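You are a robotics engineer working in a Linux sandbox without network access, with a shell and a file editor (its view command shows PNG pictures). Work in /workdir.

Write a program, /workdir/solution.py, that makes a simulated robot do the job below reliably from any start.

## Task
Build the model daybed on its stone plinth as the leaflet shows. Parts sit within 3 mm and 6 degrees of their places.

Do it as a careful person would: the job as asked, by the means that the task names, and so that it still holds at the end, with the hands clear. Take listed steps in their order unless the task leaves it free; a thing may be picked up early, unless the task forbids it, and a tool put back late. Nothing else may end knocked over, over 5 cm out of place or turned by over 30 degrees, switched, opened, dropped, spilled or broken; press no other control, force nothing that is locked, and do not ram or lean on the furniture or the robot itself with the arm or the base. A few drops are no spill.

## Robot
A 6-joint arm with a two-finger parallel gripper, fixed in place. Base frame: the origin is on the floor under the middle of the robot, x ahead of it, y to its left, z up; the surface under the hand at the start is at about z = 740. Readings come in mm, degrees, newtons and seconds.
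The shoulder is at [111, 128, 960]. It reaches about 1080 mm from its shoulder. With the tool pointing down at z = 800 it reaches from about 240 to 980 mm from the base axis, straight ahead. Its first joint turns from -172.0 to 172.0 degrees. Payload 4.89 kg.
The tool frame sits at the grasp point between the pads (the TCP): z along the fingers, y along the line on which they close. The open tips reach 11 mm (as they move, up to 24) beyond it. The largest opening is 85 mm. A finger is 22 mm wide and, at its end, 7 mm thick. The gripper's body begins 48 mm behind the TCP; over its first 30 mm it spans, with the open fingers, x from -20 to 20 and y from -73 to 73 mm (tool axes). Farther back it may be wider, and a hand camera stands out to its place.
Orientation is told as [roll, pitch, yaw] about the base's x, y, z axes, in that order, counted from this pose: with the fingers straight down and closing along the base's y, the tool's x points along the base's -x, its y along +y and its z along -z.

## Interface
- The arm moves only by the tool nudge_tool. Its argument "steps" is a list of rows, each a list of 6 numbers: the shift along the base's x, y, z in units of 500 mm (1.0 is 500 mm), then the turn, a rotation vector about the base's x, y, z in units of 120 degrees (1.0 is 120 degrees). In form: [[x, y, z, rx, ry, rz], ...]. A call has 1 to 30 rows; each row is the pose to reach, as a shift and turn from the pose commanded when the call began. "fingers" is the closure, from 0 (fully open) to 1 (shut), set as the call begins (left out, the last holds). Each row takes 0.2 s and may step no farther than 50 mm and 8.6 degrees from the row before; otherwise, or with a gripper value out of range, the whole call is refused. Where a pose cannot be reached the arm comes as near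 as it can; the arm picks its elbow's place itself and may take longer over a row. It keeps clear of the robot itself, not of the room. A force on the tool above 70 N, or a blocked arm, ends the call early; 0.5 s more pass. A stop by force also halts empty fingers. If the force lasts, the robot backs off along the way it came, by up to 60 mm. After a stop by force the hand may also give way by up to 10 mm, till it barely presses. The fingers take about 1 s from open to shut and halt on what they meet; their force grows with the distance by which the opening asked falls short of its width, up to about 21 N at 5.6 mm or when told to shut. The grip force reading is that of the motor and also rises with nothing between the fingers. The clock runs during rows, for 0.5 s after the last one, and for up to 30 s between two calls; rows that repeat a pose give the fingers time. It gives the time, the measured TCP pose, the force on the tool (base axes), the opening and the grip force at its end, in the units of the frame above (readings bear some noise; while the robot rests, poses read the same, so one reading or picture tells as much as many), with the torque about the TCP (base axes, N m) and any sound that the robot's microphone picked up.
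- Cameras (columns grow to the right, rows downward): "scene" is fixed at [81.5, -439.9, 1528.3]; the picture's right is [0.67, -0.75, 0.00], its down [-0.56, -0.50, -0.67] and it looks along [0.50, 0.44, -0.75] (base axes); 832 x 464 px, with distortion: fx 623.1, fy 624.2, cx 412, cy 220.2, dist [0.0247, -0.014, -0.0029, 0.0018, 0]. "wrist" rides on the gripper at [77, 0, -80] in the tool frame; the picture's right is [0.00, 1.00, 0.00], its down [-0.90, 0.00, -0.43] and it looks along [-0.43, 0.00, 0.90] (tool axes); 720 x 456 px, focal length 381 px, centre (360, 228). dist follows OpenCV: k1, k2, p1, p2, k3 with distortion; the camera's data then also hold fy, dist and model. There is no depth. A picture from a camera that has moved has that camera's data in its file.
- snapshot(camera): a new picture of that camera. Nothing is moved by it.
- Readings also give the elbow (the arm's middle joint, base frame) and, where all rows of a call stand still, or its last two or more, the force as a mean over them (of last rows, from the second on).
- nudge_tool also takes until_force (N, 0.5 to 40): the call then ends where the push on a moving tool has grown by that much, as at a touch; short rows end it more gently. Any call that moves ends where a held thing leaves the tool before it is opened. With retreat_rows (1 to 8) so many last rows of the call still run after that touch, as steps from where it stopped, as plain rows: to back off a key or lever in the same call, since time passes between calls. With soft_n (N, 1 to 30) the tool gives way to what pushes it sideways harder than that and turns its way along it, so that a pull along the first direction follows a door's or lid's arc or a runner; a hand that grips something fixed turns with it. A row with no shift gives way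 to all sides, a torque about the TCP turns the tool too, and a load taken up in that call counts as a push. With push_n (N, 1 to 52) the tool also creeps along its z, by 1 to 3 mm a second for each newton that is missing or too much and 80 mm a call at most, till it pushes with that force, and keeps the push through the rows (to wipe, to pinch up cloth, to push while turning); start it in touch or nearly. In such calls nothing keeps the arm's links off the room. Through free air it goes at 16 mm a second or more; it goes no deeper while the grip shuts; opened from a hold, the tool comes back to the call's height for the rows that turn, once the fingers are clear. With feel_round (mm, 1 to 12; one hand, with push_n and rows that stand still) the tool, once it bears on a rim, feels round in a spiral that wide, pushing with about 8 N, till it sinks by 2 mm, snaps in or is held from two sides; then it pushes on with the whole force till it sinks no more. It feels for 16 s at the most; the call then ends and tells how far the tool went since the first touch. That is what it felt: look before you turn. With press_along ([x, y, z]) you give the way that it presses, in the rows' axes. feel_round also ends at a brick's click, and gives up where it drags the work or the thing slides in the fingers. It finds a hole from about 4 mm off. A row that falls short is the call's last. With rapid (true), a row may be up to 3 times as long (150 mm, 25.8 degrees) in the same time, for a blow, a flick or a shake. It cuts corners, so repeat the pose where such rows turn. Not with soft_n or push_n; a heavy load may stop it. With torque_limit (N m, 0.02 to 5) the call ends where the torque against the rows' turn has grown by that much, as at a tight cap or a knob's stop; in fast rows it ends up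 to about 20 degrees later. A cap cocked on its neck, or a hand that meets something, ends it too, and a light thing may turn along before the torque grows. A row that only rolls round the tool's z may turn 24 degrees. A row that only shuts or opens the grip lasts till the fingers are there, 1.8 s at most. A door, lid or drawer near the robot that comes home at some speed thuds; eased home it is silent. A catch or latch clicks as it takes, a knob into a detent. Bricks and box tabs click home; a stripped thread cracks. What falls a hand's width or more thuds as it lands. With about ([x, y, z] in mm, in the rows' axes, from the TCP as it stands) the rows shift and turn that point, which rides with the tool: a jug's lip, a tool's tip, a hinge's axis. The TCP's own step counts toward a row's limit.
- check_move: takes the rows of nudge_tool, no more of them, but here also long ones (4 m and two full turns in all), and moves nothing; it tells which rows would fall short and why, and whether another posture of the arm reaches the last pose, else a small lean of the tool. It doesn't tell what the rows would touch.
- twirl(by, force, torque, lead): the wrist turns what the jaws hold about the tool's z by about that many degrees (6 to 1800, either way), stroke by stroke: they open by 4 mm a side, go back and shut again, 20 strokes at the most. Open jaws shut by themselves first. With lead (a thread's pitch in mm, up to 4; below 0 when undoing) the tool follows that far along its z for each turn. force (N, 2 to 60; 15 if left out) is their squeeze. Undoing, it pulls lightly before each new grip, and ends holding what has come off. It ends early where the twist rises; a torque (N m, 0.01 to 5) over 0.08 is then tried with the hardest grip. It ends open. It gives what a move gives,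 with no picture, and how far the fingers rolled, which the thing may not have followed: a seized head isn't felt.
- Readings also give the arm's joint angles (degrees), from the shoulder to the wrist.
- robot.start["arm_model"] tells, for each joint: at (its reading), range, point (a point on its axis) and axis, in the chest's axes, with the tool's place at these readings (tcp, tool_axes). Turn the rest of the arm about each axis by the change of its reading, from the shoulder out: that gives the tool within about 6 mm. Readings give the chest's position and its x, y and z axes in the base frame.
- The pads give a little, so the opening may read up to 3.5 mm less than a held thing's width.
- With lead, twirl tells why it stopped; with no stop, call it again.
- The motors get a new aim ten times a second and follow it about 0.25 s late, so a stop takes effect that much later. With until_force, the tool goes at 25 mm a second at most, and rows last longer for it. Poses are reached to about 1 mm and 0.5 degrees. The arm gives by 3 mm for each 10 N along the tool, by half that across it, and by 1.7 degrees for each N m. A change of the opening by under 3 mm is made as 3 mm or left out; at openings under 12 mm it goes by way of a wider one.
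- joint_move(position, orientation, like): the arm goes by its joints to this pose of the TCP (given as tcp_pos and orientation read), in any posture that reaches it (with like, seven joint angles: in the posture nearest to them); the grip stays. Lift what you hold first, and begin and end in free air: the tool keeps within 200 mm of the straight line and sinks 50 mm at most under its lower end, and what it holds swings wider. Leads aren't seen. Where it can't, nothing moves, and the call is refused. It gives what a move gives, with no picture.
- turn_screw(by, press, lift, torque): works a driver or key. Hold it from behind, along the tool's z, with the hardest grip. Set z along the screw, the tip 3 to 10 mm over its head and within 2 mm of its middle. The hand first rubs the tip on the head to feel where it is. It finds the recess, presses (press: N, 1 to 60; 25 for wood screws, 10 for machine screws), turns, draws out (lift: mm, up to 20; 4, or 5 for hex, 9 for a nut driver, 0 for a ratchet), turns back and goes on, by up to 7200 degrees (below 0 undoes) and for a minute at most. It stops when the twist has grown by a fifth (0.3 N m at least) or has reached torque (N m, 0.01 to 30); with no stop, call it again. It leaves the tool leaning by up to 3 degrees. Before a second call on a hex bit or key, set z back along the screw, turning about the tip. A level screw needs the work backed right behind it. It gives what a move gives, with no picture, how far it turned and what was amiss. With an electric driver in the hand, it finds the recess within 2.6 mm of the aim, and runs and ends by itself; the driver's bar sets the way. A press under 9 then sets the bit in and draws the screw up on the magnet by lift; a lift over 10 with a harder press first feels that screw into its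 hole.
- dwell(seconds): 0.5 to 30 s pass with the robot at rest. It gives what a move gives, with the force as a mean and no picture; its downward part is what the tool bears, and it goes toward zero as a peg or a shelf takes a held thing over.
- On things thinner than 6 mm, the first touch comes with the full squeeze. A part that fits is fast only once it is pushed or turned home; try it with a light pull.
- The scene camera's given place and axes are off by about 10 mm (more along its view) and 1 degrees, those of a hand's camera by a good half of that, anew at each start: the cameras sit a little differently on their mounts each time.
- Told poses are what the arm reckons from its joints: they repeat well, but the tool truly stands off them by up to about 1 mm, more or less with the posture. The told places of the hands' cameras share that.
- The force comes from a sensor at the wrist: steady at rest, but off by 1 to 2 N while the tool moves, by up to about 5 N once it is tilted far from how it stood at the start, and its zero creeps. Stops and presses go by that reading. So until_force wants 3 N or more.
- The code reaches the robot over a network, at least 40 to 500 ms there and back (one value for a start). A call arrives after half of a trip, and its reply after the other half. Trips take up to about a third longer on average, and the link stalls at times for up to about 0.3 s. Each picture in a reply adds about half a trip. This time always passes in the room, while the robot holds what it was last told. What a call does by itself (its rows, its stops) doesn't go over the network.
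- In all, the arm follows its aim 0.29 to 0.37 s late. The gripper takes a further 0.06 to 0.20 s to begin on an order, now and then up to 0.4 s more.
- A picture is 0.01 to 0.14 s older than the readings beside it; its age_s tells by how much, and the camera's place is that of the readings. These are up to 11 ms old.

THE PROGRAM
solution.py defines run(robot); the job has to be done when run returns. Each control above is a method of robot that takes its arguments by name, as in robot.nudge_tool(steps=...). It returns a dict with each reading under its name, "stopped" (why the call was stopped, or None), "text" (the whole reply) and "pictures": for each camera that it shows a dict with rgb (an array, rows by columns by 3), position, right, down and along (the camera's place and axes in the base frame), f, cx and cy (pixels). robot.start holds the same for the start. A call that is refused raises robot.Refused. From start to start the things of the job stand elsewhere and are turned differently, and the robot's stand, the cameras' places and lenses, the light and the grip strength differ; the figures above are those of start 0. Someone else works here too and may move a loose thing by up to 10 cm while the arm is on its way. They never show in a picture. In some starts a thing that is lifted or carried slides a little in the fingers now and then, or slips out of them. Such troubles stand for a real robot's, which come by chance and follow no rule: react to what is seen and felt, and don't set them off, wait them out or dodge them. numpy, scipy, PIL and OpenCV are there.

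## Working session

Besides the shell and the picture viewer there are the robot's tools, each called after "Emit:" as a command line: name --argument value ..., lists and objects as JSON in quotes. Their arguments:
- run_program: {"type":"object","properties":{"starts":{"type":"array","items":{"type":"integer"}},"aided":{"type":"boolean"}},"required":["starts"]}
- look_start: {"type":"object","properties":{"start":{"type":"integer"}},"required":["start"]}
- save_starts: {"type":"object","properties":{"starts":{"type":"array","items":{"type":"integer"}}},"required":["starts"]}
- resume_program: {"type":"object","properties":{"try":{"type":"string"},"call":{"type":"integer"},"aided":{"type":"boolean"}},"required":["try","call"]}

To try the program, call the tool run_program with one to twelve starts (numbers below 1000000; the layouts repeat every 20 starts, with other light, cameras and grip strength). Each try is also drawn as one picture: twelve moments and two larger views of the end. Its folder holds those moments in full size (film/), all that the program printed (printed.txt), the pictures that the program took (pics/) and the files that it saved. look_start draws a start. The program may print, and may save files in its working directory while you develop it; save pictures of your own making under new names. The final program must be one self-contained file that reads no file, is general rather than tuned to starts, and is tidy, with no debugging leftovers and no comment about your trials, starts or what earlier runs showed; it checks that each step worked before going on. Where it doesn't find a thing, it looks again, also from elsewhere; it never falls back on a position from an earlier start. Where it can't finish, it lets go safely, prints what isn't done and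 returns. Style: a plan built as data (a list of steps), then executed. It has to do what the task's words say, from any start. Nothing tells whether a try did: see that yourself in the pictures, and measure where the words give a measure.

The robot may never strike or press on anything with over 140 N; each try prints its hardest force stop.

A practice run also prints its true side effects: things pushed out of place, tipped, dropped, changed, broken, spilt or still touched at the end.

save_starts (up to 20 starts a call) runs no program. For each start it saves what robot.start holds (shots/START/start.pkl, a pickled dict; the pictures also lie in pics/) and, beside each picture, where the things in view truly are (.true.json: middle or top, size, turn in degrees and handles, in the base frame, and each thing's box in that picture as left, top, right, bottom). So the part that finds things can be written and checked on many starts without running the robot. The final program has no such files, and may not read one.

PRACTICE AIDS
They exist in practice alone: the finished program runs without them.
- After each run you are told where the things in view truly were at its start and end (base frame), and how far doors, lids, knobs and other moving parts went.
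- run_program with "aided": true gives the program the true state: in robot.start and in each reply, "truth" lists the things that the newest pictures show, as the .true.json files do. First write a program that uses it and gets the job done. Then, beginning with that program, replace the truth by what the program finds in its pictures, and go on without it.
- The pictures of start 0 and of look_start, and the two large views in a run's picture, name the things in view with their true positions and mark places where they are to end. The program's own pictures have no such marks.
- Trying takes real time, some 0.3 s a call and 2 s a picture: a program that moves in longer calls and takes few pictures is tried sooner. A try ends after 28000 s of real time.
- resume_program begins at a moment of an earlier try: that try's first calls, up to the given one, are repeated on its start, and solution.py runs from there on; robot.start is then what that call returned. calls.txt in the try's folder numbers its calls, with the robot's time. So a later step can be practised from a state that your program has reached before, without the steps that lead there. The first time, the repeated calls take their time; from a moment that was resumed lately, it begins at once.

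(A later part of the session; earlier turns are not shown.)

View /workdir/w/a.png

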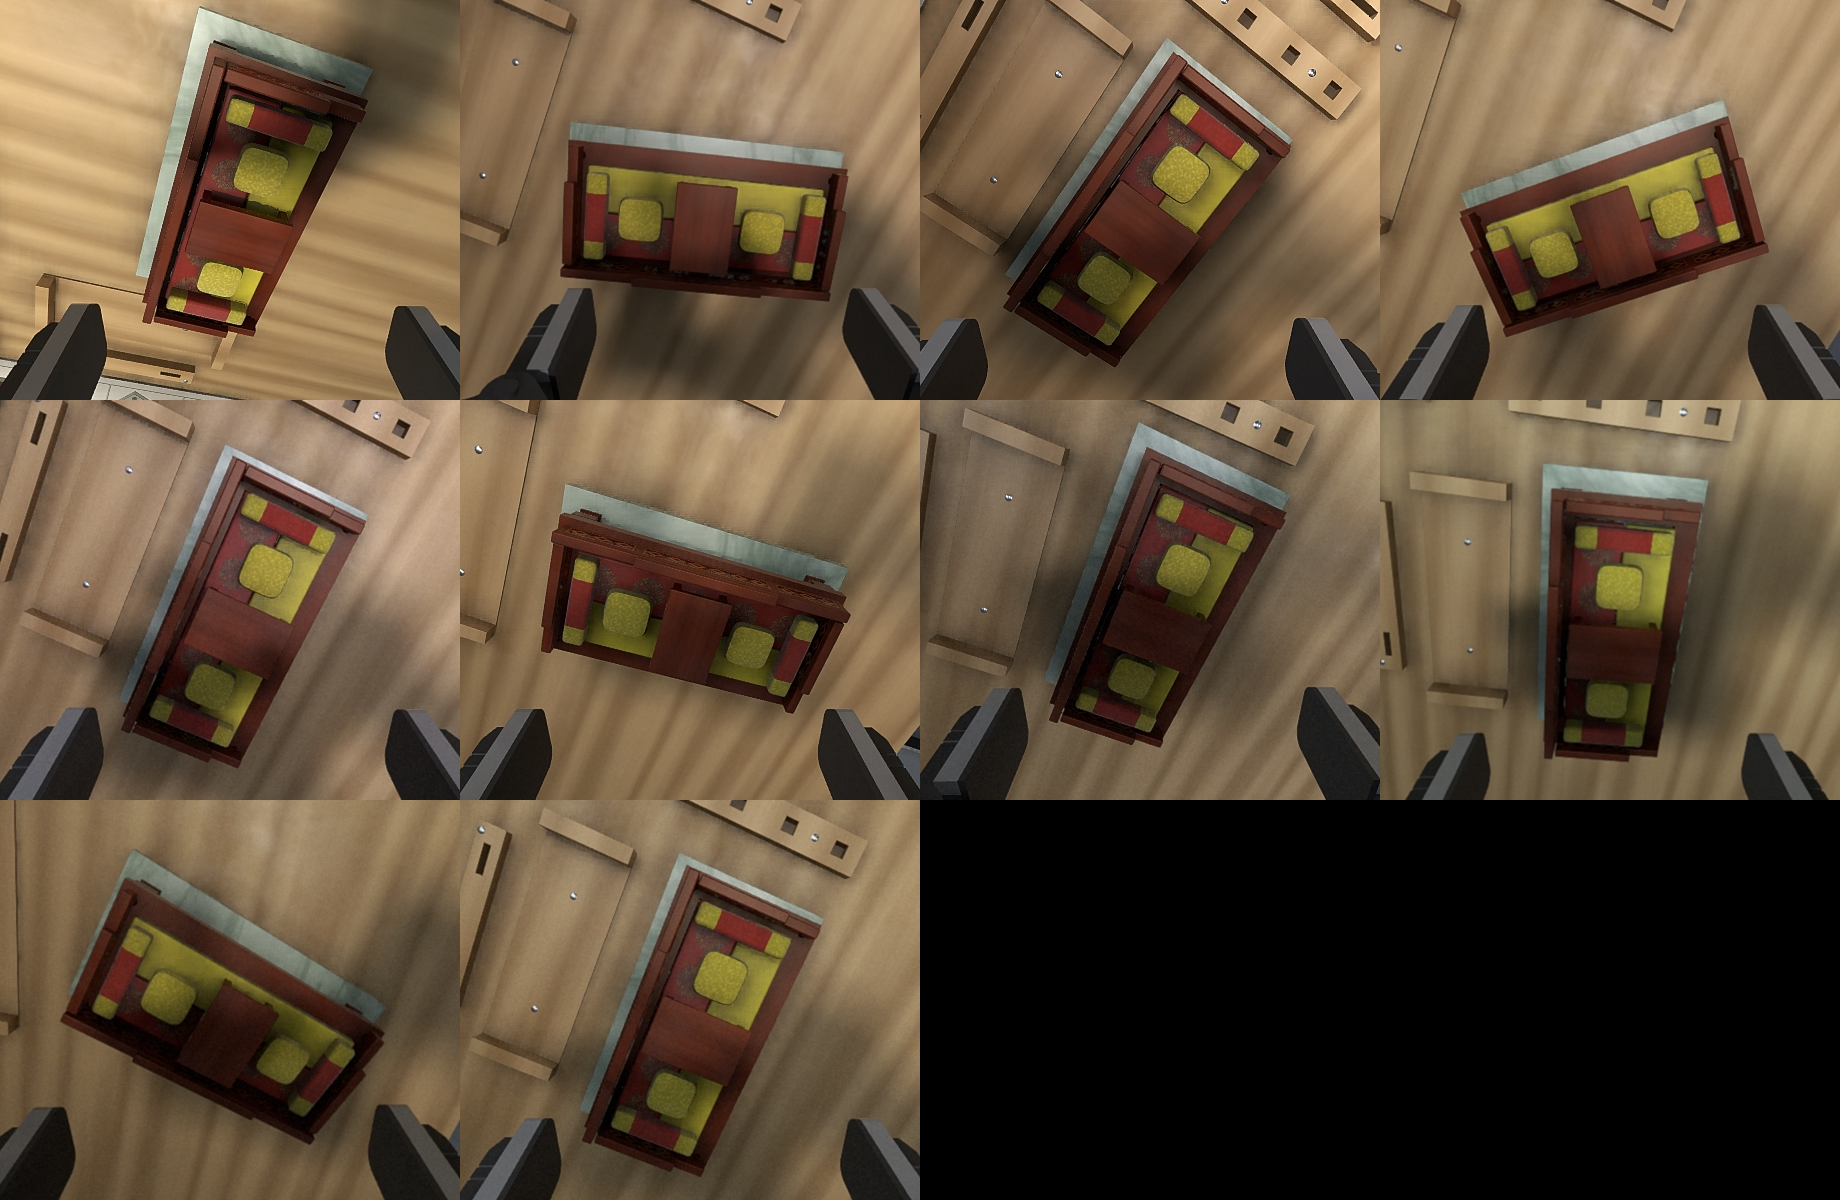

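```bash
cd /workdir && ls src w/*.txt && grep -n "^def \|^class \|    def " solution.py | awk -F'[ (:]+' '{printf "%s:%s ", $1, $3}' ; echo; cat final.sh build.sh
```

```text
w/all.txt
w/e80.txt
w/ends067.txt
w/ends068.txt
w/mc0.txt
w/mc1.txt
w/mc_a.txt
w/mc_b.txt
w/o0.txt
w/o1.txt
w/o2.txt
w/t26.txt
w/t26a.txt
w/t26b.txt

src:
a_head.py
b_solid.py
c_parts.py
d_vision.py
e_arm.py
f_find.py
g_room.py
h_grip.py
i_plan.py
j_eyes.py
k_hands.py
l_job.py
28:unit 33:turn 37:rotation 41:rotation_vector 45:pose 53:inverse 57:carry 61:shifted 65:stepped 70:step_between 74:apart 80:bearing 84:heading 88:levelled 92:wrapped 96:slope 106:Piece 109:__init__ 126:box 130:both 134:stack 139:oblong 143:circle 147:soft_oblong 152:rim 156:along 161:Solid 164:__init__ 177:distance 183:hits 196:edge_samples 215:skin 233:resting 246:tenon 250:valance 260:padded 261:outline 330:Pinch 344:Kind 365:flips 369:twins 372:nearest 377:rolled 381:mirrored 385:propped 395:teetering 452:tip_reach 458:finger_pieces 463:link 483:hand_skin 496:chroma 502:table_chroma 509:ramp 513:packed 518:unpacked 522:Camera 525:__init__ 529:View 534:__init__ 551:place 555:tool 558:crowded 564:project 570:blot 579:mask_hand 584:shows 588:unmasked 599:Edges 609:seen_edges 643:profiles 648:match_edges 677:pull 685:solve 695:stiffness 706:alone 710:group_edges 719:fit 739:likeness 753:refit 762:calibrate 787:Trouble 791:Kinematics 794:__init__ 800:in_plane 808:solve 831:reaches 841:wrist_axes 846:bent 853:leaning 859:yaw_of 863:upright 868:straight 874:Arm 877:__init__ 884:read 890:correct 898:follow 916:line 919:swing 935:look 945:aimed 960:Grid 963:__init__ 967:cells 972:points 976:warp 983:relief 1000:around 1004:disc 1010:Relief 1013:__init__ 1016:layer 1021:over 1025:headroom 1030:tightness 1037:spot_plinth 1054:by_veins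 1068:Hull 1071:__init__ 1077:explain 1081:slice 1087:outline_kernels 1099:guesses 1131:same_pose 1136:best_views 1153:near_by 1161:filling 1168:overlap 1174:oddness 1182:tumbles 1196:unrest 1201:pin_down 1208:rated 1213:merit 1216:likeliest 1239:clear_likeness 1244:search 1262:stray_edges 1283:upper_edges 1293:comb 1322:locate_bench 1340:find_leaflets 1367:Thing 1374:placed 1378:middle 1382:Room 1385:__init__ 1389:solids 1393:loose 1396:missing 1399:open_steps 1402:seat_of 1407:in_place 1413:engaged 1418:reseat 1422:settled 1430:on_plinth 1433:least_likeness 1437:move_model 1443:chart 1446:close_up 1449:on_bench 1453:free_places 1474:route 1481:raised 1484:rise 1519:Grip 1526:holds 1531:Move 1543:grips_of 1568:edgy_grips 1595:way_out 1601:reach_cost 1618:jaw_room 1640:plan_move 1655:relief 1659:taking 1680:plan_parking 1705:plan_rescue 1724:stance 1732:sweep_cost 1737:plan_shove 1764:plan_push 1790:Step 1815:kind 1819:seat 1856:Moved 1859:__init__ 1864:Eyes 1867:__init__ 1873:travel 1878:try_travel 1888:take_route 1902:look_at 1913:look_round 1917:spot_plinth_from 1930:find_plinth 1944:gauge 1955:find_bench 1973:survey 1996:look_again 2006:hunt 2017:check 2041:take_stock 2054:find_missing 2073:sight_model 2086:find_model 2105:Hands 2108:__init__ 2113:rise 2118:trim 2124:lower 2134:press 2141:confirm 2154:take 2180:check_hold 2199:sight_held 2237:carry_to 2244:let_go 2250:set_down 2258:sink 2265:line_up 2285:approach 2297:try_seat 2314:enter 2327:fit_between 2352:slide 2357:tuck_in 2370:put_in 2392:feel 2401:press_home 2411:reach_over 2416:make_sure 2424:bed_down 2444:shove 2457:Builder 2460:__init__ 2466:persist 2481:recover 2492:put_back 2498:mount 2534:clear_seat 2543:taken_well 2555:roll_over 2564:shove_clear 2577:push_out 2585:parkings 2591:remedies 2609:park 2618:inspect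 2629:advance 2638:build 2648:give_up 2659:run 
#!/bin/sh
cd /workdir; cat src/*.py | grep -v '#DBG' > solution.py
python3 - <<'P'
import re,ast
s=open('/workdir/solution.py').read()
s=re.sub(r'\n{4,}','\n\n\n',s).rstrip()+'\n'
ast.parse(s); open('/workdir/solution.py','w').write(s)
P
#!/bin/sh
# build.sh [extra files appended]
cd /workdir; cat src/*.py "$@" > solution.py; python3 -c "import ast;ast.parse(open('solution.py').read())"
```

```bash
cd /workdir && sed -n 1788,2104p solution.py
```

```text
@dataclass(eq=False)
class Step:
    """One part to put in. Its place is in the plinth's frame, with y toward the daybed's back.

    It slides in over its last `depth` mm. Where the fingers can't follow it all the way, it is let
    go from one of the heights in `drops` and then pressed home. A `firm` part has no play. It counts
    as in if it comes to bear less than `slack` above its place. To pass a tall neighbour, it comes
    down by a `detour` along y. A pad is `tucked` in end first, and may then be slid `aside` along y
    till it meets the frame. A part is `spread` along x once it is in, to make room for a `snug` one,
    which just fits between two such. To let go, the fingers open by no more than `spare`.
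    """
    name: str
    place: tuple
    yaw: float = 0.0
    depth: float = 0.0
    drops: tuple = (0.0,)
    firm: bool = False
    slack: float = 4.5
    detour: float = 0.0
    tucked: bool = False
    aside: float = 0.0
    spread: float = 0.0
    snug: bool = False
    spare: float = 12.0

    @property
    def kind(self):
        return KINDS[self.name]

    @property
    def seat(self):
        return pose(self.place, turn(Z, self.yaw))


# The aprons are set outward on their pins, so that they clear one another's shoulders.
PLAN = [
    *(Step('leg', (x, y, 6), depth=10, firm=True) for x, y in PINS),
    *(Step('short apron', (s * (PIN_X + 0.4), 0, 34), yaw=90, depth=21, firm=True, spread=2.2 * s) for s in (-1, 1)),
    *(Step('long apron', (0, y, 34), depth=17, firm=True, slack=2.5, snug=True) for y in both(PIN_Y + 0.6)),
    Step('seat frame', (0, 0, 56), depth=11, firm=True, slack=2.5),
    Step('yellow pad', (0, -19.3, 64), depth=4, slack=1.5, tucked=True, aside=-2.0),
    Step('red pad', (0, 18.6, 64), depth=12, drops=(5.8,), slack=1.5, tucked=True),
    *(Step('bolster', (x, 0, 76), yaw=90, slack=9) for x in both(86)),
    Step('low table', (0, 0, 76), yaw=90, slack=9),
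    *(Step('cushion', (x, 0, 76), slack=9) for x in both(50)),
    Step('backrest', (0, 47, 58), depth=10, firm=True, slack=6),
    *(Step('armrest', (x, -5, 58), yaw=90, depth=10, drops=(0, 5.5), firm=True, slack=2, detour=-4, spare=5)
      for x in both(106)),
]

# Looks at the plinth that calibrate the camera: turn from its bearing, elevation, distance.
CALIBRATION = [(-100, 65, 270), (-60, 85, 250), (0, 50, 290), (20, 88, 240), (90, 60, 270), (120, 85, 250)]
# Sets of close looks at a point, used in turn: turn from its bearing, elevation.
CLOSE_LOOKS = [((-70, 76), (0, 86), (70, 76), (0, 58)), ((-100, 70), (-35, 60), (35, 86), (95, 66)),
               ((-60, 62), (-20, 86), (40, 60), (110, 76))]
# Places on the bench to look at in a survey, with the elevation to look from.
SURVEY = ([(x, -370, 85) for x in range(-330, 331, 165)] + [(x, -220, 85) for x in range(330, -331, -165)]
          + [(-330, 60, 75)] + [(x, -70, 85) for x in range(-330, 331, 165)] + [(330, 60, 75)])


# ---------------------------------------------------------------- doing the job

TRIES = 16
MISFIT = 0.6  # px by which the views of a calibration may disagree
UNSEEN = Solid([box((-300, 1300), (-1200, 900), (TABLE, TABLE + 70), colour=PLAIN)]), np.eye(4)


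class Moved(Trouble):
    """Something near a point, perhaps a built part that is now suspect, is not where it was believed to be."""

    def __init__(self, text, point, suspect=None):
        super().__init__(text)
        self.point, self.suspect = point, suspect


class Eyes:
    """Takes the hand to where it can see, and keeps the room up to date."""

    def __init__(self, arm):
        self.arm, self.room, self.surveys = arm, Room(None), 0
        self.directions, self.hunches, self.doubted = itertools.cycle(CLOSE_LOOKS), [], []
        self.gauge_views, self.misfit, self.faintest = [], MISFIT, 0.2
        self.room.clutter = [UNSEEN]

    def travel(self, goal, opening=None, load=None):
        """Goes over to a pose. The load is a held thing and its pose in the tool frame."""
        if not self.try_travel(goal, opening, load):
            raise Trouble('there is no clear way')

    def try_travel(self, goal, opening, load=None):
        """Where there is no direct way, the hand first draws back into the open and sets its fingers there."""
        ahead = bearing((goal if self.room.plinth is None else self.room.plinth)[:3, 3])
        hub = upright(520 * heading(ahead) + (TABLE + 280) * Z, ahead)
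        if self.take_route(goal, hub, opening, load):
            return True
        self.take_route(hub, hub, None, load, anyhow=True)
        self.arm.follow([self.arm.aim] * 5, opening)
        return self.take_route(goal, hub, opening, load)

    def take_route(self, goal, hub, opening, load, anyhow=False):
        arm, room = self.arm, self.room
        body = [hand_skin(round(gap), 6.0) for gap in (arm.gap, arm.gap if opening is None else opening)]
        if load:
            body.append(carry(load[1], load[0].kind.solid.skin(6.0)))
        chart, body = room.chart(*(load or ())[:1]), np.vstack(body).astype(np.float32)
        path = route(arm, chart, goal, body, hub, anyhow)
        if path is None:
            return False
        if not arm.follow(path + [goal], opening):
            raise Trouble('the arm was stopped on its way')
        arm.aim = arm.pose
        return True

    def look_at(self, point, distance, azimuth, elevation):
        """A view of a point, from about that direction; None if the hand can't get there."""
        arm, chart = self.arm, self.room.chart()
        outward = bearing(point)
        for farther, lower, swing in itertools.product((0, 50, 110), (0, 8, 16, 26), (0, 0.5, 1)):
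            T = aimed(point, distance + farther, azimuth + swing * wrapped(outward - azimuth), elevation - lower)
            if (arm.kin.reaches(T[None], chart)[0] and chart.headroom([T], hand_skin(85, 6.0), 16)[0] > 16
                    and self.try_travel(T, 85)):
                return arm.look()
        return None

    def look_round(self, point, distance, directions):
        views = [self.look_at(point, distance, bearing(point) + turned, elevation) for turned, elevation in directions]
        return [view for view in views if view]

    def spot_plinth_from(self, lookouts):
        """The plinth's rough pose, from the first of some lookouts that shows it whole."""
        for point in lookouts:
            for distance in (450, 380, 420):
                view = self.look_at(point, distance, bearing(point), 82)
                plinth, whole = spot_plinth(view) if view else (None, False)
                if plinth is None:
                    break
                point = plinth[:3, 3]
                if whole and distance != 450:
                    return plinth, view
        raise Trouble('the plinth is not to be seen')

    def find_plinth(self):
        """Finds the plinth where the scene camera is aimed, and calibrates the hand camera on it."""
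        scene = self.arm.robot.start['pictures']['scene']
        aim = scene['position'] + scene['along'] * (TABLE - scene['position'][2]) / scene['along'][2]
        aim = aim - 80 * heading(bearing(aim))
        plinth, view = self.spot_plinth_from([turn(Z, swing) @ aim for swing in (0, -20, 10, -40)])
        top = plinth[:3, 3] + 16 * Z
        views = [view] + [self.look_at(top, distance, bearing(top) + turned, elevation)
                          for turned, elevation, distance in CALIBRATION]
        views = [view for view in views if view]
        if not self.gauge(views, plinth, (20, 14, 10, 8, 4, 3, 2, 2, 2)):
            raise Trouble('the pictures of the plinth disagree')
        self.room.plinth, self.gauge_views = by_veins(self.room.plinth, views), views

    def gauge(self, views, plinth, reaches):
        """Calibrates on the plinth. If the views disagree, nothing changes but that a little more may pass next."""
        before = self.arm.camera.seat, self.arm.offsets
        plinth, misfit = calibrate(self.arm, views, plinth, reaches)
        if misfit < self.misfit:
            self.room.plinth = levelled(plinth)
            return True
        self.arm.correct(*before, views)
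        self.misfit *= 1.1
        return False

    def find_bench(self):
        """Finds the bench's holders by the rails that stand in them."""
        room, views = self.room, []
        centre = room.plinth[:3, 3]
        for swings, ahead in (((-40, 0, 30), 230), ((-75, -20, 15), 160)):
            for swing in swings:
                azimuth = bearing(centre) + swing
                views.append(self.look_at(centre + ahead * heading(azimuth), 400, azimuth, 64))
            views = [view for view in views if view]
            room.bench = locate_bench(views, centre)
            if room.bench is not None:
                break
        else:
            raise Trouble('the holders are not to be seen')
        self.gauge_views = self.gauge_views + views
        room.holders = [(solid, room.bench) for solid in HOLDERS]
        room.clutter = [UNSEEN, (WALLS, room.bench), (OTHER_KIT, room.bench), (LEAFLET, room.bench @ pose((0, 40, 0)))]

    def survey(self):
        """Looks over the whole bench for the loose parts, each time from other angles.

        The first time, its far views refine the calibration: they tell the camera's roll from the plinth's turn.
        """
        room = self.room
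        turned, lower = ((0, 0), (35, 12), (-35, 12))[self.surveys % 3]
        self.surveys += 1
        azimuth = bearing(room.bench[:3, 1]) + turned
        views = [self.look_at(carry(room.bench, np.array([x, y, 0])), 380, azimuth, elevation - lower)
                 for x, y, elevation in SURVEY]
        views = [view for view in views if view]
        if self.gauge_views:
            self.gauge(self.gauge_views + views, room.plinth, FINE)
            self.gauge_views = []
        group = [(solid, np.eye(4)) for solid in HOLDERS]
        room.bench = fit(group, room.bench, views, SLIDING, FINE)
        room.holders = [(solid, room.bench) for solid in HOLDERS]
        leaflets = find_leaflets(views, room.bench) or [c for c in room.clutter if c[0] is LEAFLET]
        room.clutter = [(WALLS, room.bench), (OTHER_KIT, room.bench), *leaflets]
        corners = carry(room.bench, BENCH)
        self.take_stock(views, Grid(corners.min(0), corners.max(0), 3.0))

    def look_again(self, point, suspect=None):
        """Looks closely round a point where things may not be as believed."""
        room = self.room
        point = np.array([*point[:2], min(around(point, 20, 4.0).relief(room.solids()).mean() + 10, TABLE + 80)])
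        views, built = self.look_round(point, 300, next(self.directions)), []
        if np.linalg.norm(point - room.plinth[:3, 3]) < 170:
            self.sight_model(views)
            built = [thing for thing in room.things if thing.built and (thing is suspect or not thing.built.depth)]
        self.take_stock(views, around(point, 210, 3.0), built, suspect)

    def hunt(self, kind):
        """Looks farther afield while a part of a kind is missing. In the end a faint trace on the model will do."""
        room, self.hunches = self.room, []
        if room.missing(kind):
            self.look_again(room.plinth[:3, 3])
        if room.missing(kind):
            self.survey()
        hunches = [hunch for hunch in self.hunches if hunch[0].kind is kind]
        if room.missing(kind) and hunches:
            room.things.append(max(hunches, key=rating)[0])

    def check(self, thing, views, tolerance):
        """Corrects by some views what is believed of a thing. It takes good grounds to count a built one as loose.

        A loose one that fits but poorly is put in doubt, to be searched for anew.
        """
        room, kind = self.room, thing.kind
        solids = near_by(*thing.placed, room.solids(thing))
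        T, score = pin_down(kind, kind.flips(thing.pose), views, solids, thorough=not thing.built)
        if thing.built:
            seat = kind.nearest(room.seat_of(thing.built), thing.pose)
            seated = likeness(alone(kind.solid), seat, best_views(kind.solid, seat, views), solids)
            if room.in_place(thing.built, T, tolerance) and score > FAINT:
                room.reseat(thing, T if score > SURE else thing.pose)
                return
            if seated > max(score - 0.12, FAINT) or (score > FAINT and room.engaged(thing.built, T)):
                return
            thing.built = None
        thing.pose = room.settled(kind, T)
        if score < room.least_likeness(thing):
            room.things.remove(thing)
        elif score < clear_likeness(kind) and not room.on_plinth(thing):
            room.things.remove(thing)
            self.doubted.append((thing, score))

    def take_stock(self, views, grid, built=(), suspect=None):
        """Checks the loose things in a patch against views, then some built ones, and looks for missing ones."""
        room = self.room
        points = grid.points(*np.indices(grid.shape))
        for things in (room.loose(), built):
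            count, self.doubted = len(room.things), []
            for thing in things:
                inside = ((thing.middle > points[0, 0]) & (thing.middle < points[-1, -1]))[:2].all()
                if inside and len(best_views(*thing.placed, views)) >= 3:
                    self.check(thing, views, 2.0 if thing is suspect else 2.8)
            if things is not built or len(room.things) < count:
                self.find_missing(views, grid)

    def find_missing(self, views, grid):
        """Searches a patch of the table by colour, and then the model by edges."""
        room = self.room
        hull = Hull(views, [thing.placed for thing in room.things] + [(OTHER_KIT, room.bench)])
        allowed = grid.relief(room.clutter) < TABLE + 5
        for kind in filter(room.missing, KINDS.values()):
            rivals = [(thing.pose, score) for thing, score in self.doubted if thing.kind is kind]
            for T, score in search(kind, room.missing(kind), hull, grid, allowed, room.solids(), rivals):
                room.things.append(Thing(kind, room.settled(kind, T)))
                hull.explain(kind.solid, T)
        views = best_views(PLINTH, room.plinth, views, 4)
        for kind in filter(room.missing, KINDS.values()) if len(views) > 2 else ():
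            known = [(PLINTH, room.plinth)] + [thing.placed for thing in room.things if room.on_plinth(thing)]
            T, score = comb(kind, views, known, room.plinth)
            if score > TRACED:
                room.things.append(Thing(kind, T))
            elif score > HINTED:
                self.hunches.append((Thing(kind, T), score))

    def sight_model(self, views, held=None, reaches=()):
        """Brings the plinth, with all that is built on it, to where the views show it."""
        room = self.room
        firm = [thing for thing in room.things if thing.built and thing.built.firm]
        group = alone(PLINTH) + [(thing.kind.solid, inverse(room.plinth) @ thing.pose) for thing in firm]
        others = near_by(PLINTH, room.plinth, [t.placed for t in room.things if t not in firm and t is not held], 70)
        others += [held.placed] if held else []
        T, score = refit(group, [fit(group, room.plinth, views, SLIDING, reaches, others)], views, SLIDING, others)
        if score < (self.faintest if max(apart(room.plinth, T)) < 2.5 else 0.3):
            return False
        room.move_model(T)
        return True

    def find_model(self):
        """Finds the plinth anew, after it seemed to have moved. If it has not, fainter views of it will do."""
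        room = self.room
        centre = room.plinth[:3, 3]
        views = self.look_round(centre, 380, ((-40, 80), (40, 80)))
        if not self.sight_model(views):
            plinth, _ = self.spot_plinth_from([centre, turn(Z, -15) @ centre])
            room.move_model(min((plinth, plinth @ pose(R=turn(Z, 180))), key=lambda T: apart(T, room.plinth)[1]))
            views = self.look_round(plinth[:3, 3], 300, ((-40, 80), (40, 80)))
            if not self.sight_model(views, reaches=(20, 14, 10)):
                raise Trouble('the plinth is not to be seen')
        elif np.linalg.norm(room.plinth[:3, 3] - centre) < 2:
            self.faintest /= 2


# Offsets along and across a part by which the way into its seat is felt for, one go after another.
NUDGES = [(0, 0), (0, 0), (-2, 0), (2, 0), (0, -1.2), (0, 1.2)]
```

```bash
cd /workdir && sed -n 2105,2660p solution.py
```

```text
class Hands:
    """Takes things, puts them in and pushes them, checking each act."""

    def __init__(self, eyes):
        self.eyes, self.arm, self.room = eyes, eyes.arm, eyes.room
        self.move, self.source, self.clearness = None, None, 0.0
        self.hold, self.seen = None, None

    def rise(self, height, opening=None, way=Z):
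        arm = self.arm
        start = shifted(arm.aim, min(height, 14) * way)
        return arm.follow(straight(arm.aim, start, 7) + straight(start, shifted(arm.aim, height * way), 30), opening)

    def trim(self, wanted):
        """Takes out what the joints' friction left of a move, arriving from above."""
        arm = self.arm
        aim = stepped(arm.aim, step_between(arm.pose, wanted))
        arm.follow(straight(arm.aim, shifted(aim, 3 * Z)) + [aim, aim])

    def lower(self, target, free, force=5.0):
        """Goes down to a pose, feeling its way for the last bit. Returns how far short it ends."""
        arm, way = self.arm, way_out(target)
        above = shifted(target, min(free, (arm.pose - target)[:3, 3] @ way) * way)
        if apart(arm.pose, above)[0] > 1 and not arm.line(above, 25, rest=1):
            raise Moved('the hand was stopped on its way down', target[:3, 3])
        if np.linalg.norm(np.cross((above - arm.pose)[:3, 3], way)) > 0.9:
            self.trim(above)
        return self.press(target, force)

    def press(self, target, force):
        """Goes on down as far as a pose, or till it bears. Returns how far short that is, with the arm's give."""
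        arm, way = self.arm, way_out(target)
        before = arm.force
        arm.line(shifted(arm.aim, (target - arm.pose)[:3, 3] @ way * way), 3.0, until_force=force)
        return (arm.pose - target)[:3, 3] @ way + GIVE * max((arm.force - before) @ way - 1.5, 0)

    def confirm(self, thing):
        """Checks from above that a thing is where it was believed to be, and refines its pose."""
        room, kind, views = self.room, thing.kind, [self.arm.look()]
        others = near_by(*thing.placed, room.solids(thing))
        starts = [thing.pose] if kind.rail else kind.flips(thing.pose)
        T, score = refit(alone(kind.solid), starts, views, SLIDING, others)
        distance, angle = apart(T, thing.pose)
        if score < room.least_likeness(thing):
            raise Moved(f'the {kind.name} is not where it was', thing.middle)
        thing.pose = T
        if distance > 3 or angle > 5:
            raise Trouble(f'the {kind.name} lies a little differently')

    def take(self, move):
        """Takes a thing. A grip that fails counts as a worse one from then on."""
        arm, thing, grip = self.arm, move.thing, move.grip
        way = way_out(thing.pose @ grip.tool)
        self.eyes.travel(shifted(thing.pose @ grip.tool, HOVER * way), move.take_gap)
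        self.confirm(thing)
        grip.cost += 1
        target = thing.pose @ grip.tool
        tips = (carry(target, hand_skin(move.take_gap)) @ way).min()
        short = self.lower(target, (carry(thing.pose, thing.kind.solid.corners) @ way).max() - tips + 5)
        if short > 3:
            self.rise(HOVER, way=way)
            raise Moved(f'the fingers met something over the {thing.kind.name}', thing.middle)
        if arm.reply['stopped']:
            arm.line(shifted(arm.aim, 1.5 * way))
        arm.follow([arm.aim] * 2, 0)
        error = step_between(np.eye(4), inverse(arm.pose) @ target)
        self.move, self.source, thing.built = move, arm.pose, None
        self.hold = self.seen = stepped(np.eye(4), error * (1, 0, 1, 0, 1, 0)) @ inverse(grip.tool)
        self.check_hold()
        grip.cost -= 1
        self.rise(HOVER)
        self.check_hold()
        self.clearness = 0.6
        self.clearness = self.sight_held(arm.look(), 0.0)

    def check_hold(self):
        """What has turned in the fingers is laid down where it is, and like what has fallen it must be found anew."""
        arm, move = self.arm, self.move
        if not move.grip.holds(arm.gap):
            lifted, opening = apart(arm.pose, self.source)[0] > 5, max(move.take_gap, arm.gap + 6)
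            if lifted and arm.gap > 4:
                self.sink()
            thing, self.move = move.thing, None
            thing.pose = arm.pose @ self.hold
            point = thing.middle
            if np.linalg.norm((thing.pose - move.goal)[:2, 3]) < 15:
                thing.pose = move.goal
            else:
                self.room.things.remove(thing)
            if arm.gap > 4 or not lifted:
                arm.follow([arm.aim] * 2, opening)
            self.rise(HOVER, opening, way_out(arm.pose))
            raise Moved(f'the {thing.kind.name} is not in the fingers', point)

    def sight_held(self, view, doubt=0.06):
        """Measures how the held thing sits between the pads.

        It may sink and tip there at any time. As the background can mislead, a change has to fit the
        better the greater it is, and any other shift is only believed if it fits better by the `doubt`.
        Of a rail held by its faces, the pose `seen` goes into the `hold` only as far as it is clearly tipped.
        """
        thing, grip, kind = self.move.thing, self.move.grip, self.move.thing.kind
        thing.pose = view.tool @ self.hold
        if kind.soft or grip.edgy:
            return 0.0
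        view, closing, doubt = view.crowded(), view.tool[:3, 1], doubt + kind.doubt
        level = unit(np.cross(closing, -Z))
        tips = pose(carry(view.tool, tip_reach(grip.width) * Z), np.array([level, closing, np.cross(level, closing)]).T)
        group = [(kind.solid, inverse(tips) @ view.tool @ self.seen)]
        others = near_by(BODY, view.tool, self.room.solids(thing), 60)
        axes = np.kron(np.eye(2), tips[:3, :3])
        sinking, shifting = (axes @ stiffness(*spread) @ axes.T for spread in (
            ((0.03, 0.03, 2), (0.02, 3, 0.02)), ((1.5, 0.5, 1.5), (0.4, 3, 0.4))))
        before = likeness(group, tips, [view], others)
        T, score = refit(group, [tips], [view], sinking, others)
        if score < self.clearness - 0.15:
            starts = [tips @ pose(sunk * Z, turn(Y, tipped)) for sunk in (0, 3, 7) for tipped in (0, -6, 6, -15, 15)]
            T, score = refit(group, starts, [view], sinking, others)
        starts = [T @ pose(by * X) for by in ((0, -4, 4, -8, 8) if kind.solid.radius > 50 else (0,))]
        other, other_score = refit(group, starts, [view], shifting, others)
        if other_score > score + doubt:
            T, score = other, other_score
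        if score > max(before + doubt / 4 + 0.015 * max(sum(apart(tips, T)) - 2, 0), LIKELY):
            self.seen = inverse(view.tool) @ T @ group[0][1]
        if not kind.rail or grip.width > 10:
            self.hold = self.seen
        elif apart(self.hold, self.seen)[1] > 3:
            pivot = pose(tip_reach(grip.width) * Z)
            self.hold = pivot @ pose(R=(self.seen @ inverse(self.hold))[:3, :3]) @ inverse(pivot) @ self.hold
        thing.pose = view.tool @ self.hold
        return max(score, before)

    def carry_to(self, goal):
        """Brings the held thing to a pose."""
        try:
            self.eyes.travel(goal @ inverse(self.hold), load=(self.move.thing, self.hold))
        finally:
            self.check_hold()

    def let_go(self, opening, height=HOVER):
        arm, thing = self.arm, self.move.thing
        thing.pose, self.move = arm.pose @ self.hold, None
        arm.follow([arm.aim] * 2, opening)
        self.rise(height, way=way_out(arm.pose))

    def set_down(self, goal, opening):
        """Stands the held thing on what is under this pose."""
        way = way_out(goal @ inverse(self.hold))
        self.carry_to(shifted(goal, HOVER * way))
        self.sight_held(self.arm.look())
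        self.lower(shifted(goal @ inverse(self.hold), -2 * way), 20, force=4.0)
        self.let_go(opening)

    def sink(self):
        """Lowers the held thing on to whatever is under it, as far as the hand has room."""
        arm = self.arm
        hand = np.vstack([hand_skin(round(gap), 6.0) for gap in (arm.gap, self.move.take_gap)])
        free = self.room.chart(self.move.thing).headroom([arm.pose], hand, 6)[0]
        self.press(shifted(arm.pose, -max(free - 3, 0) * way_out(arm.pose)), 4.0)

    def line_up(self, seat, height, tolerance):
        """Brings the held thing to a height over its seat, by what the camera shows of both."""
        arm, thing = self.arm, self.move.thing
        corners = thing.kind.solid.corners
        for _ in range(4):
            view = arm.look()
            thing.pose = view.tool @ self.hold
            if not thing.kind.rail:
                self.sight_held(view)
            if not self.eyes.sight_model([view], thing):
                raise Moved('the plinth is not where it was', None)
            wanted = shifted(self.room.plinth @ seat, height * Z)
            miss = (carry(wanted, corners) - carry(arm.pose @ self.hold, corners))[corners[:, 2] < 18]
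            if np.linalg.norm(miss[:, :2], axis=1).max() < tolerance:
                break
            if apart(wanted @ inverse(self.hold), self.move.goal @ self.move.grip.tool)[1] > 20:
                raise Trouble(f'the {thing.kind.name} has turned too far in the fingers')
            self.trim(wanted @ inverse(self.hold))
            self.check_hold()

    def approach(self, step, seat):
        """Brings the held thing over its seat. A rail is first looked at beside the model, against the table."""
        room, thing, seat = self.room, self.move.thing, shifted(seat, step.detour * Y)
        goal = room.plinth @ seat
        clear = -room.close_up(goal[:3, 3], thing).headroom([goal], thing.kind.solid.skin(3.0), 6)[0]
        high = max(clear + 14, step.depth + 14, 24)
        if thing.kind.rail:
            self.carry_to(shifted(goal, high * Z + 35 * np.sign(seat[:3, 3] @ seat[:3, 1]) * goal[:3, 1]))
            self.sight_held(self.arm.look())
        self.carry_to(shifted(goal, high * Z))
        self.line_up(seat, high, 2.0)

    def try_seat(self, step, seat, beyond, nudge):
        """One go at lowering the held thing to a pose, or a little beyond it. Returns how far short it ends."""
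        arm, room = self.arm, self.room
        low = max(step.depth + 4 + 3 * step.kind.rail - (seat[2, 3] - step.place[2]), 4)
        above = room.plinth @ shifted(seat, (0, step.detour, low)) @ inverse(self.hold)
        arm.line(above, 4.0, rest=1, until_force=6)
        self.check_hold()
        if arm.pose[2, 3] > above[2, 3] + 2:
            return low + arm.pose[2, 3] - above[2, 3]
        self.line_up(seat, low, 0.6)
        if any(nudge):
            arm.line(shifted(arm.aim, (room.plinth @ seat)[:3, :2] @ nudge), until_force=4)
        target = shifted(room.plinth @ seat @ inverse(self.hold), -beyond * Z)
        short = self.press(target, 9.0 if step.firm else 4.0) - beyond
        self.check_hold()
        return short

    def enter(self, step, seat, beyond):
        """Lowers the held thing to a pose in the plinth's frame, feeling for the way in if it must."""
        for attempt, nudge in enumerate(NUDGES if step.depth else NUDGES[:2]):
            short = self.try_seat(step, seat, beyond, nudge)
            if short < step.slack:
                return short
            self.rise(max(step.depth + 8 - self.move.drop - short, 8))
            if not step.kind.rail:
                self.sight_held(self.arm.look())
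            elif attempt % 2:
                self.approach(step, shifted(seat, -self.move.drop * Z))
        raise Moved(f'the {step.name} does not go in', self.move.goal[:3, 3])

    def fit_between(self, step, seat):
        """Lowers the held apron between its neighbours. Returns how far short it ends.

        If one end catches on an edge it tips, and is next tried nearer to its other end; if it stands on the
        pins, nearer to the middle; if it stops on a shoulder, farther outward. Half way down and level, it only
        binds: let go, it centres itself.
        """
        along = outward = 0.0
        for _ in NUDGES:
            aim = shifted(seat @ pose(along * X), outward * unit(seat[:3, 3] * Y))
            short = self.try_seat(step, aim, 3.0, (0, 0))
            if short < step.slack:
                return short
            self.sight_held(self.arm.look())
            tipped = 90 - slope(self.move.thing.pose[:3, 0])
            if abs(tipped) > 1.5:
                along = np.clip(along - np.copysign(0.8, tipped), -1.3, 1.3)
            elif short > 9.5:
                along /= 3
            elif short > 6:
                return short
            outward = 0.5 * (short < 6)
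            self.rise(max(step.depth + 8 - short, 8))
        raise Moved(f'the {step.name} does not go in', self.move.goal[:3, 3])

    def slide(self, way):
        """Moves the held thing along till it meets something."""
        self.arm.line(shifted(self.arm.aim, way), 0.8, until_force=3.5)
        self.check_hold()

    def tuck_in(self, step, seat):
        """Dips the held pad's far end into the frame and up against it, so that the other end clears the rim."""
        arm, half = self.arm, step.kind.solid.high[0]
        held_at = inverse(self.hold)[0, 3]
        lead = -np.copysign(1, held_at)
        end = pose(lead * half * X)
        tipped = end @ pose(R=turn(Y, lead * np.degrees(4.8 / (half + abs(held_at))))) @ inverse(end)
        self.enter(step, shifted(seat @ pose((-2.5 * lead, 0, 1)) @ tipped, -step.aside * Y), 0.0)
        self.slide(4.5 * lead * (self.room.plinth @ seat)[:3, 0])
        if step.aside:
            arm.line(arm.aim @ self.hold @ inverse(tipped) @ inverse(self.hold), 2.0, rest=1, until_force=5)
            self.slide(1.6 * step.aside * self.room.plinth[:3, 1])

    def put_in(self, step):
        """Lowers the held thing into its seat and lets go."""
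        room, move = self.room, self.move
        thing, seat = move.thing, inverse(room.plinth) @ move.goal
        self.approach(step, seat)
        spot = np.zeros(3) if step.kind.rail else carry(inverse(self.hold), tip_reach(12) * Z)
        if step.tucked:
            self.tuck_in(step, seat)
            unsure = False
        else:
            short = (self.fit_between(step, seat) if step.snug
                     else self.enter(step, shifted(seat, move.drop * Z), 0.0 if move.drop else 3.0))
            unsure = step.depth and (short > 1.5 or step.kind.rail)
        if step.spread:
            self.slide(step.spread * room.plinth[:3, 0] + Z)
        self.let_go(min(move.leave_gap, round(move.grip.width + step.spare)), 25 if unsure else HOVER)
        thing.pose, thing.built = room.plinth @ seat, step
        if unsure:
            self.press_home(thing, carry(thing.pose, spot))
        if step.tucked:
            self.bed_down(thing)

    def feel(self, thing, spot):
        """Presses on a part with the shut finger tips, and stays. Returns how much too high it stands there."""
        tool = shifted(self.arm.aim, spot - carry(self.arm.aim, tip_reach(12) * Z))
        top = around(spot, 6, 1.0).relief([thing.placed]).max()
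        tool = shifted(tool, (top - carry(tool, hand_skin(0))[:, 2].min()) * Z)
        self.arm.line(shifted(tool, 20 * Z), rest=5, opening=0)
        short = self.lower(shifted(tool, -3 * Z), 12, force=7.0) - 3
        return short

    def press_home(self, thing, spot):
        """Presses a part in. One that stays too high is looked at; a rail, which shows it poorly, is taken anew."""
        high, complaint = self.feel(thing, spot), f'the {thing.kind.name} stands proud'
        self.rise(HOVER)
        if high > 3 and thing.kind.rail:
            thing.pose, thing.built = shifted(thing.pose, max(high, 5.5) * Z), None
            raise Trouble(complaint)
        if high > 3:
            raise Moved(complaint, thing.middle, thing)

    def reach_over(self, spot, way):
        """Brings the shut fingers over a spot, lined up with a direction or across it."""
        tools = np.array([upright(spot + HOVER * Z, bearing(way) + turned) for turned in (0, 90, -90)])
        self.eyes.travel(tools[self.arm.kin.reaches(tools, self.room.chart()).argmax()], 0)

    def make_sure(self, thing):
        """Checks by touch a part that seems to have come into its seat by itself."""
        if thing.built.tucked:
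            self.bed_down(thing)
        elif thing.kind.rail:
            self.reach_over(thing.middle, thing.pose[:3, 0])
            self.press_home(thing, thing.middle)

    def bed_down(self, thing):
        """Feels a pad over both outer crossbars; pressed farther out, it would tip up.

        One that rides on a rim is rubbed inward and to both sides, till it drops in.
        """
        arm, (lengthwise, across) = self.arm, thing.pose[:3, :2].T
        for outward in (-lengthwise, lengthwise):
            spot = thing.middle + BAR_X * outward
            self.reach_over(spot, outward)
            for size in (3, 4, 5):
                if self.feel(thing, spot) < 1.9:
                    self.rise(HOVER)
                    break
                pressed = shifted(arm.aim, -2 * Z)
                for inward, aside in ((0, 0), (1, 0), (1, -1), (1, 1)):
                    arm.line(shifted(pressed, size * (aside * across - inward * outward)), 1.0, rest=1)
                self.rise(20)
            else:
                self.press_home(thing, spot)

    def shove(self, thing, start, way, opening, drags):
        arm = self.arm
        self.eyes.travel(shifted(start, HOVER * Z), opening)
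        if self.lower(shifted(start, -2 * drags * Z), 22, force=4.0) < 2.5 + 2 * drags:
            if drags:
                arm.line(shifted(arm.aim, -2 * Z))
            arm.line(shifted(arm.aim, way + 3 * (not drags) * unit(way)), 5.0, until_force=10)
            arm.line(shifted(arm.aim, 4 * (Z if drags else -unit(way))))
            thing.pose = shifted(thing.pose, way)
        self.rise(HOVER)
        self.eyes.look_again(thing.middle)


class Builder:
    """Works through the plan, and deals with what goes wrong."""

    def __init__(self, robot):
        self.arm = Arm(robot)
        self.eyes = Eyes(self.arm)
        self.hands, self.room = Hands(self.eyes), self.eyes.room
        self.cleared, self.retaken, self.shoved = set(), Counter(), []

    def persist(self, act, *arguments):
        """Repeats an act till it says that it is done."""
        trouble = None
        for _ in range(TRIES):
            try:
                if trouble:
                    self.recover(trouble)
                trouble = None
                if act(*arguments) is not False:
                    return
            except (Trouble, self.arm.robot.Refused, ValueError, LookupError) as caught:
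                print('Trying again:', caught)
                trouble = caught
        raise Trouble(trouble or 'a part cannot be brought into a good position')

    def recover(self, trouble):
        held = self.hands.move
        self.put_back()
        if held:
            self.eyes.look_again(held.thing.middle)
        if isinstance(trouble, Moved):
            if trouble.point is None:
                self.eyes.find_model()
            else:
                self.eyes.look_again(trouble.point, trouble.suspect)

    def put_back(self):
        hands = self.hands
        if hands.move:
            hands.rise(30)
            hands.set_down(hands.source @ hands.hold, hands.move.take_gap)

    def mount(self, step):
        """One go at a step. False if it only made ready for the next go."""
        room, kin = self.room, self.arm.kin
        if not room.open_steps([step]):
            return True
        self.eyes.hunt(step.kind)
        goals, move = step.kind.twins(room.seat_of(step)), None
        inside = [thing for thing in room.loose() if near_by(step.kind.solid, goals[0], [thing.placed], 1)]
        for thing in inside:
            if thing.kind is step.kind and (room.in_place(step, thing.pose) or room.engaged(step, thing.pose)):
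                thing.pose, thing.built = step.kind.nearest(goals[0], thing.pose), step
                self.hands.make_sure(thing)
                return True
        if self.clear_seat(step, inside):
            return False
        things = room.loose(step.kind)
        things = [thing for thing in things if thing in inside] or list(filter(room.on_plinth, things)) or things
        if not things:
            raise Trouble(f'no {step.name} is to be seen')
        if not step.depth and room.in_place(step, things[0].pose, 6):
            goals = [shifted(goal, (goal - things[0].pose)[:3, 3] * (0.5, 0.5, 0)) for goal in goals]
        for thing in things:
            move = plan_move(kin, room, thing, goals, step.drops, limit=move.cost if move else np.inf) or move
        if (move is None or move.cost > 1.5 + 0.4 * move.drop) and self.shove_clear(step, things, goals, move):
            return False
        if move is None:
            if not self.park(self.remedies(step, things, goals)) and not self.push_out(things):
                raise Moved(f'there is no way to take the {step.name}', things[0].middle)
            return False
        self.hands.take(move)
        if not self.taken_well(step, move):
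            return False
        self.hands.put_in(step)
        self.inspect(move.thing)
        return bool(move.thing.built)

    def clear_seat(self, step, things):
        """Puts aside one of the things that lie in a step's seat. False if none is.

        Its own part may stay; but a rail shows too poorly there to be taken exactly.
        """
        if len(things) > sum(thing.kind is step.kind for thing in things[:1]):
            return self.park(self.parkings(things))
        return self.park(plan_parking(self.arm.kin, self.room, thing) for thing in things if thing.kind.rail)

    def taken_well(self, step, move):
        """Checks a hold by the opening and by the picture. A doubtful one is given up, but not for ever."""
        excess, earlier = self.arm.gap - move.grip.width, self.retaken[step]
        if step.kind.solid is BOLSTER and excess < -0.55 and earlier < 4:
            self.retaken[step] += 1
            self.roll_over(move.thing)
            return False
        if not step.kind.soft and (excess > 0.35 and earlier < 3 or self.hands.clearness < 0.4 and not earlier):
            self.retaken[step] += 1
            raise Trouble(f'the {step.name} does not sit in the fingers as it should')
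        return True

    def roll_over(self, thing):
        """Rolls a bolster off its side, on which it looks as ever but is narrower; else it gives it more room."""
        self.put_back()
        middle = pose(thing.kind.solid.middle)
        for T in (thing.pose @ middle @ pose(R=turn(X, 90)) @ inverse(middle), thing.pose):
            thing.pose = T
            if self.park(self.parkings([thing])):
                break

    def shove_clear(self, step, things, goals, move):
        """Pushes a part into the clear, if it can then be taken much better; from one spot twice at most."""
        room, kin = self.room, self.arm.kin
        for thing in [move.thing] if move else things:
            earlier = sum(np.linalg.norm(spot - thing.middle) < 8 for spot in self.shoved)
            shove = earlier < 2 and plan_shove(kin, room, thing)
            if shove and plan_move(kin, room, Thing(thing.kind, shifted(thing.pose, shove[1])), goals, step.drops,
                                   [thing], move.cost - 1 if move else np.inf):
                self.shoved.append(thing.middle)
                self.hands.shove(thing, *shove)
                return True
        return False

    def push_out(self, things):
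        """Pushes one of some things that can't be taken at all to where it can. False if there is no way."""
        for thing in things:
            if push := plan_push(self.arm.kin, self.room, thing):
                self.hands.shove(thing, *push)
                return True
        return False

    def parkings(self, things):
        """Moves that put one of some things aside, the better first."""
        for planner in (plan_parking, plan_rescue):
            moves = [planner(self.arm.kin, self.room, thing) for thing in things]
            yield from sorted(filter(None, moves), key=lambda move: move.cost)

    def remedies(self, step, things, goals):
        """Moves that might help a step on: one of its own parts laid better, or another put out of the way."""
        room, kin, later = self.room, self.arm.kin, PLAN[PLAN.index(step) + 1:]
        places = [thing.placed for thing in things] + [(step.kind.solid, goals[0])]
        others = [other for other in room.things if other not in things and other.built in (None, *later)
                  and near_by(*other.placed, places, 70)]
        ideal = [Thing(step.kind, T) for T in room.free_places(things[0], np.eye(3), 2)[::5]]
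        if any(plan_move(kin, room, thing, goals, step.drops, things) for thing in ideal):
            yield from self.parkings(things)
        yield from self.parkings([other for other in others
                                  if any(plan_move(kin, room, thing, goals, step.drops, [other]) for thing in things)])
        yield from self.parkings([other for other in others if any(
            plan_parking(kin, room, thing, [other]) and not plan_parking(kin, room, thing) for thing in things)])
        for other in sorted(others, key=lambda other: -later.index(other.built) if other.built else -len(later)):
            if (step, other) not in self.cleared:
                self.cleared.add((step, other))
                yield from self.parkings([other])

    def park(self, moves):
        """Does the first of some moves that put a thing aside. False if there is none."""
        move = next(moves, None)
        if move:
            self.hands.take(move)
            self.hands.set_down(shifted(move.goal, move.drop * Z), move.leave_gap)
            self.eyes.look_again(move.thing.middle)
        return bool(move)

    def inspect(self, thing):
        """Checks that a part that was let go lies in its place; in doubt it is looked at from all sides."""
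        room, group, views = self.room, alone(thing.kind.solid), [self.arm.look()]
        self.eyes.sight_model(views)
        others = near_by(*thing.placed, room.solids(thing))
        T, score = refit(group, [thing.pose], views, SEATED, others)
        if score < (FAINT if thing.kind.rail else LIKELY) or not room.in_place(thing.built, T):
            self.eyes.look_again(thing.middle, thing)
        elif score > SURE:
            room.reseat(thing, T)

    def advance(self):
        """Does the first step that is open; with none left, looks the model over. True if all is well."""
        steps = self.room.open_steps(PLAN)
        if steps:
            self.persist(self.mount, steps[0])
            return False
        self.persist(self.eyes.look_again, self.room.plinth[:3, 3])
        return not self.room.open_steps(PLAN)

    def build(self):
        try:
            for act in (self.eyes.find_plinth, self.eyes.find_bench, self.eyes.survey):
                self.persist(act)
            if not any(self.advance() for _ in range(len(PLAN) + TRIES)):
                raise Trouble('parts keep leaving their places')
        except Trouble as trouble:
            self.give_up(trouble)
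        self.hands.rise(HOVER)

    def give_up(self, trouble):
        """Lets go safely and tells what is left to do."""
        try:
            self.put_back()
        except (Trouble, self.arm.robot.Refused):
            if self.hands.move:
                self.hands.sink()
                self.hands.let_go(self.hands.move.take_gap)
        print(f'Giving up: {trouble}. Not put in:', ', '.join(step.name for step in self.room.open_steps(PLAN)))


def run(robot):
    Builder(robot).build()
```

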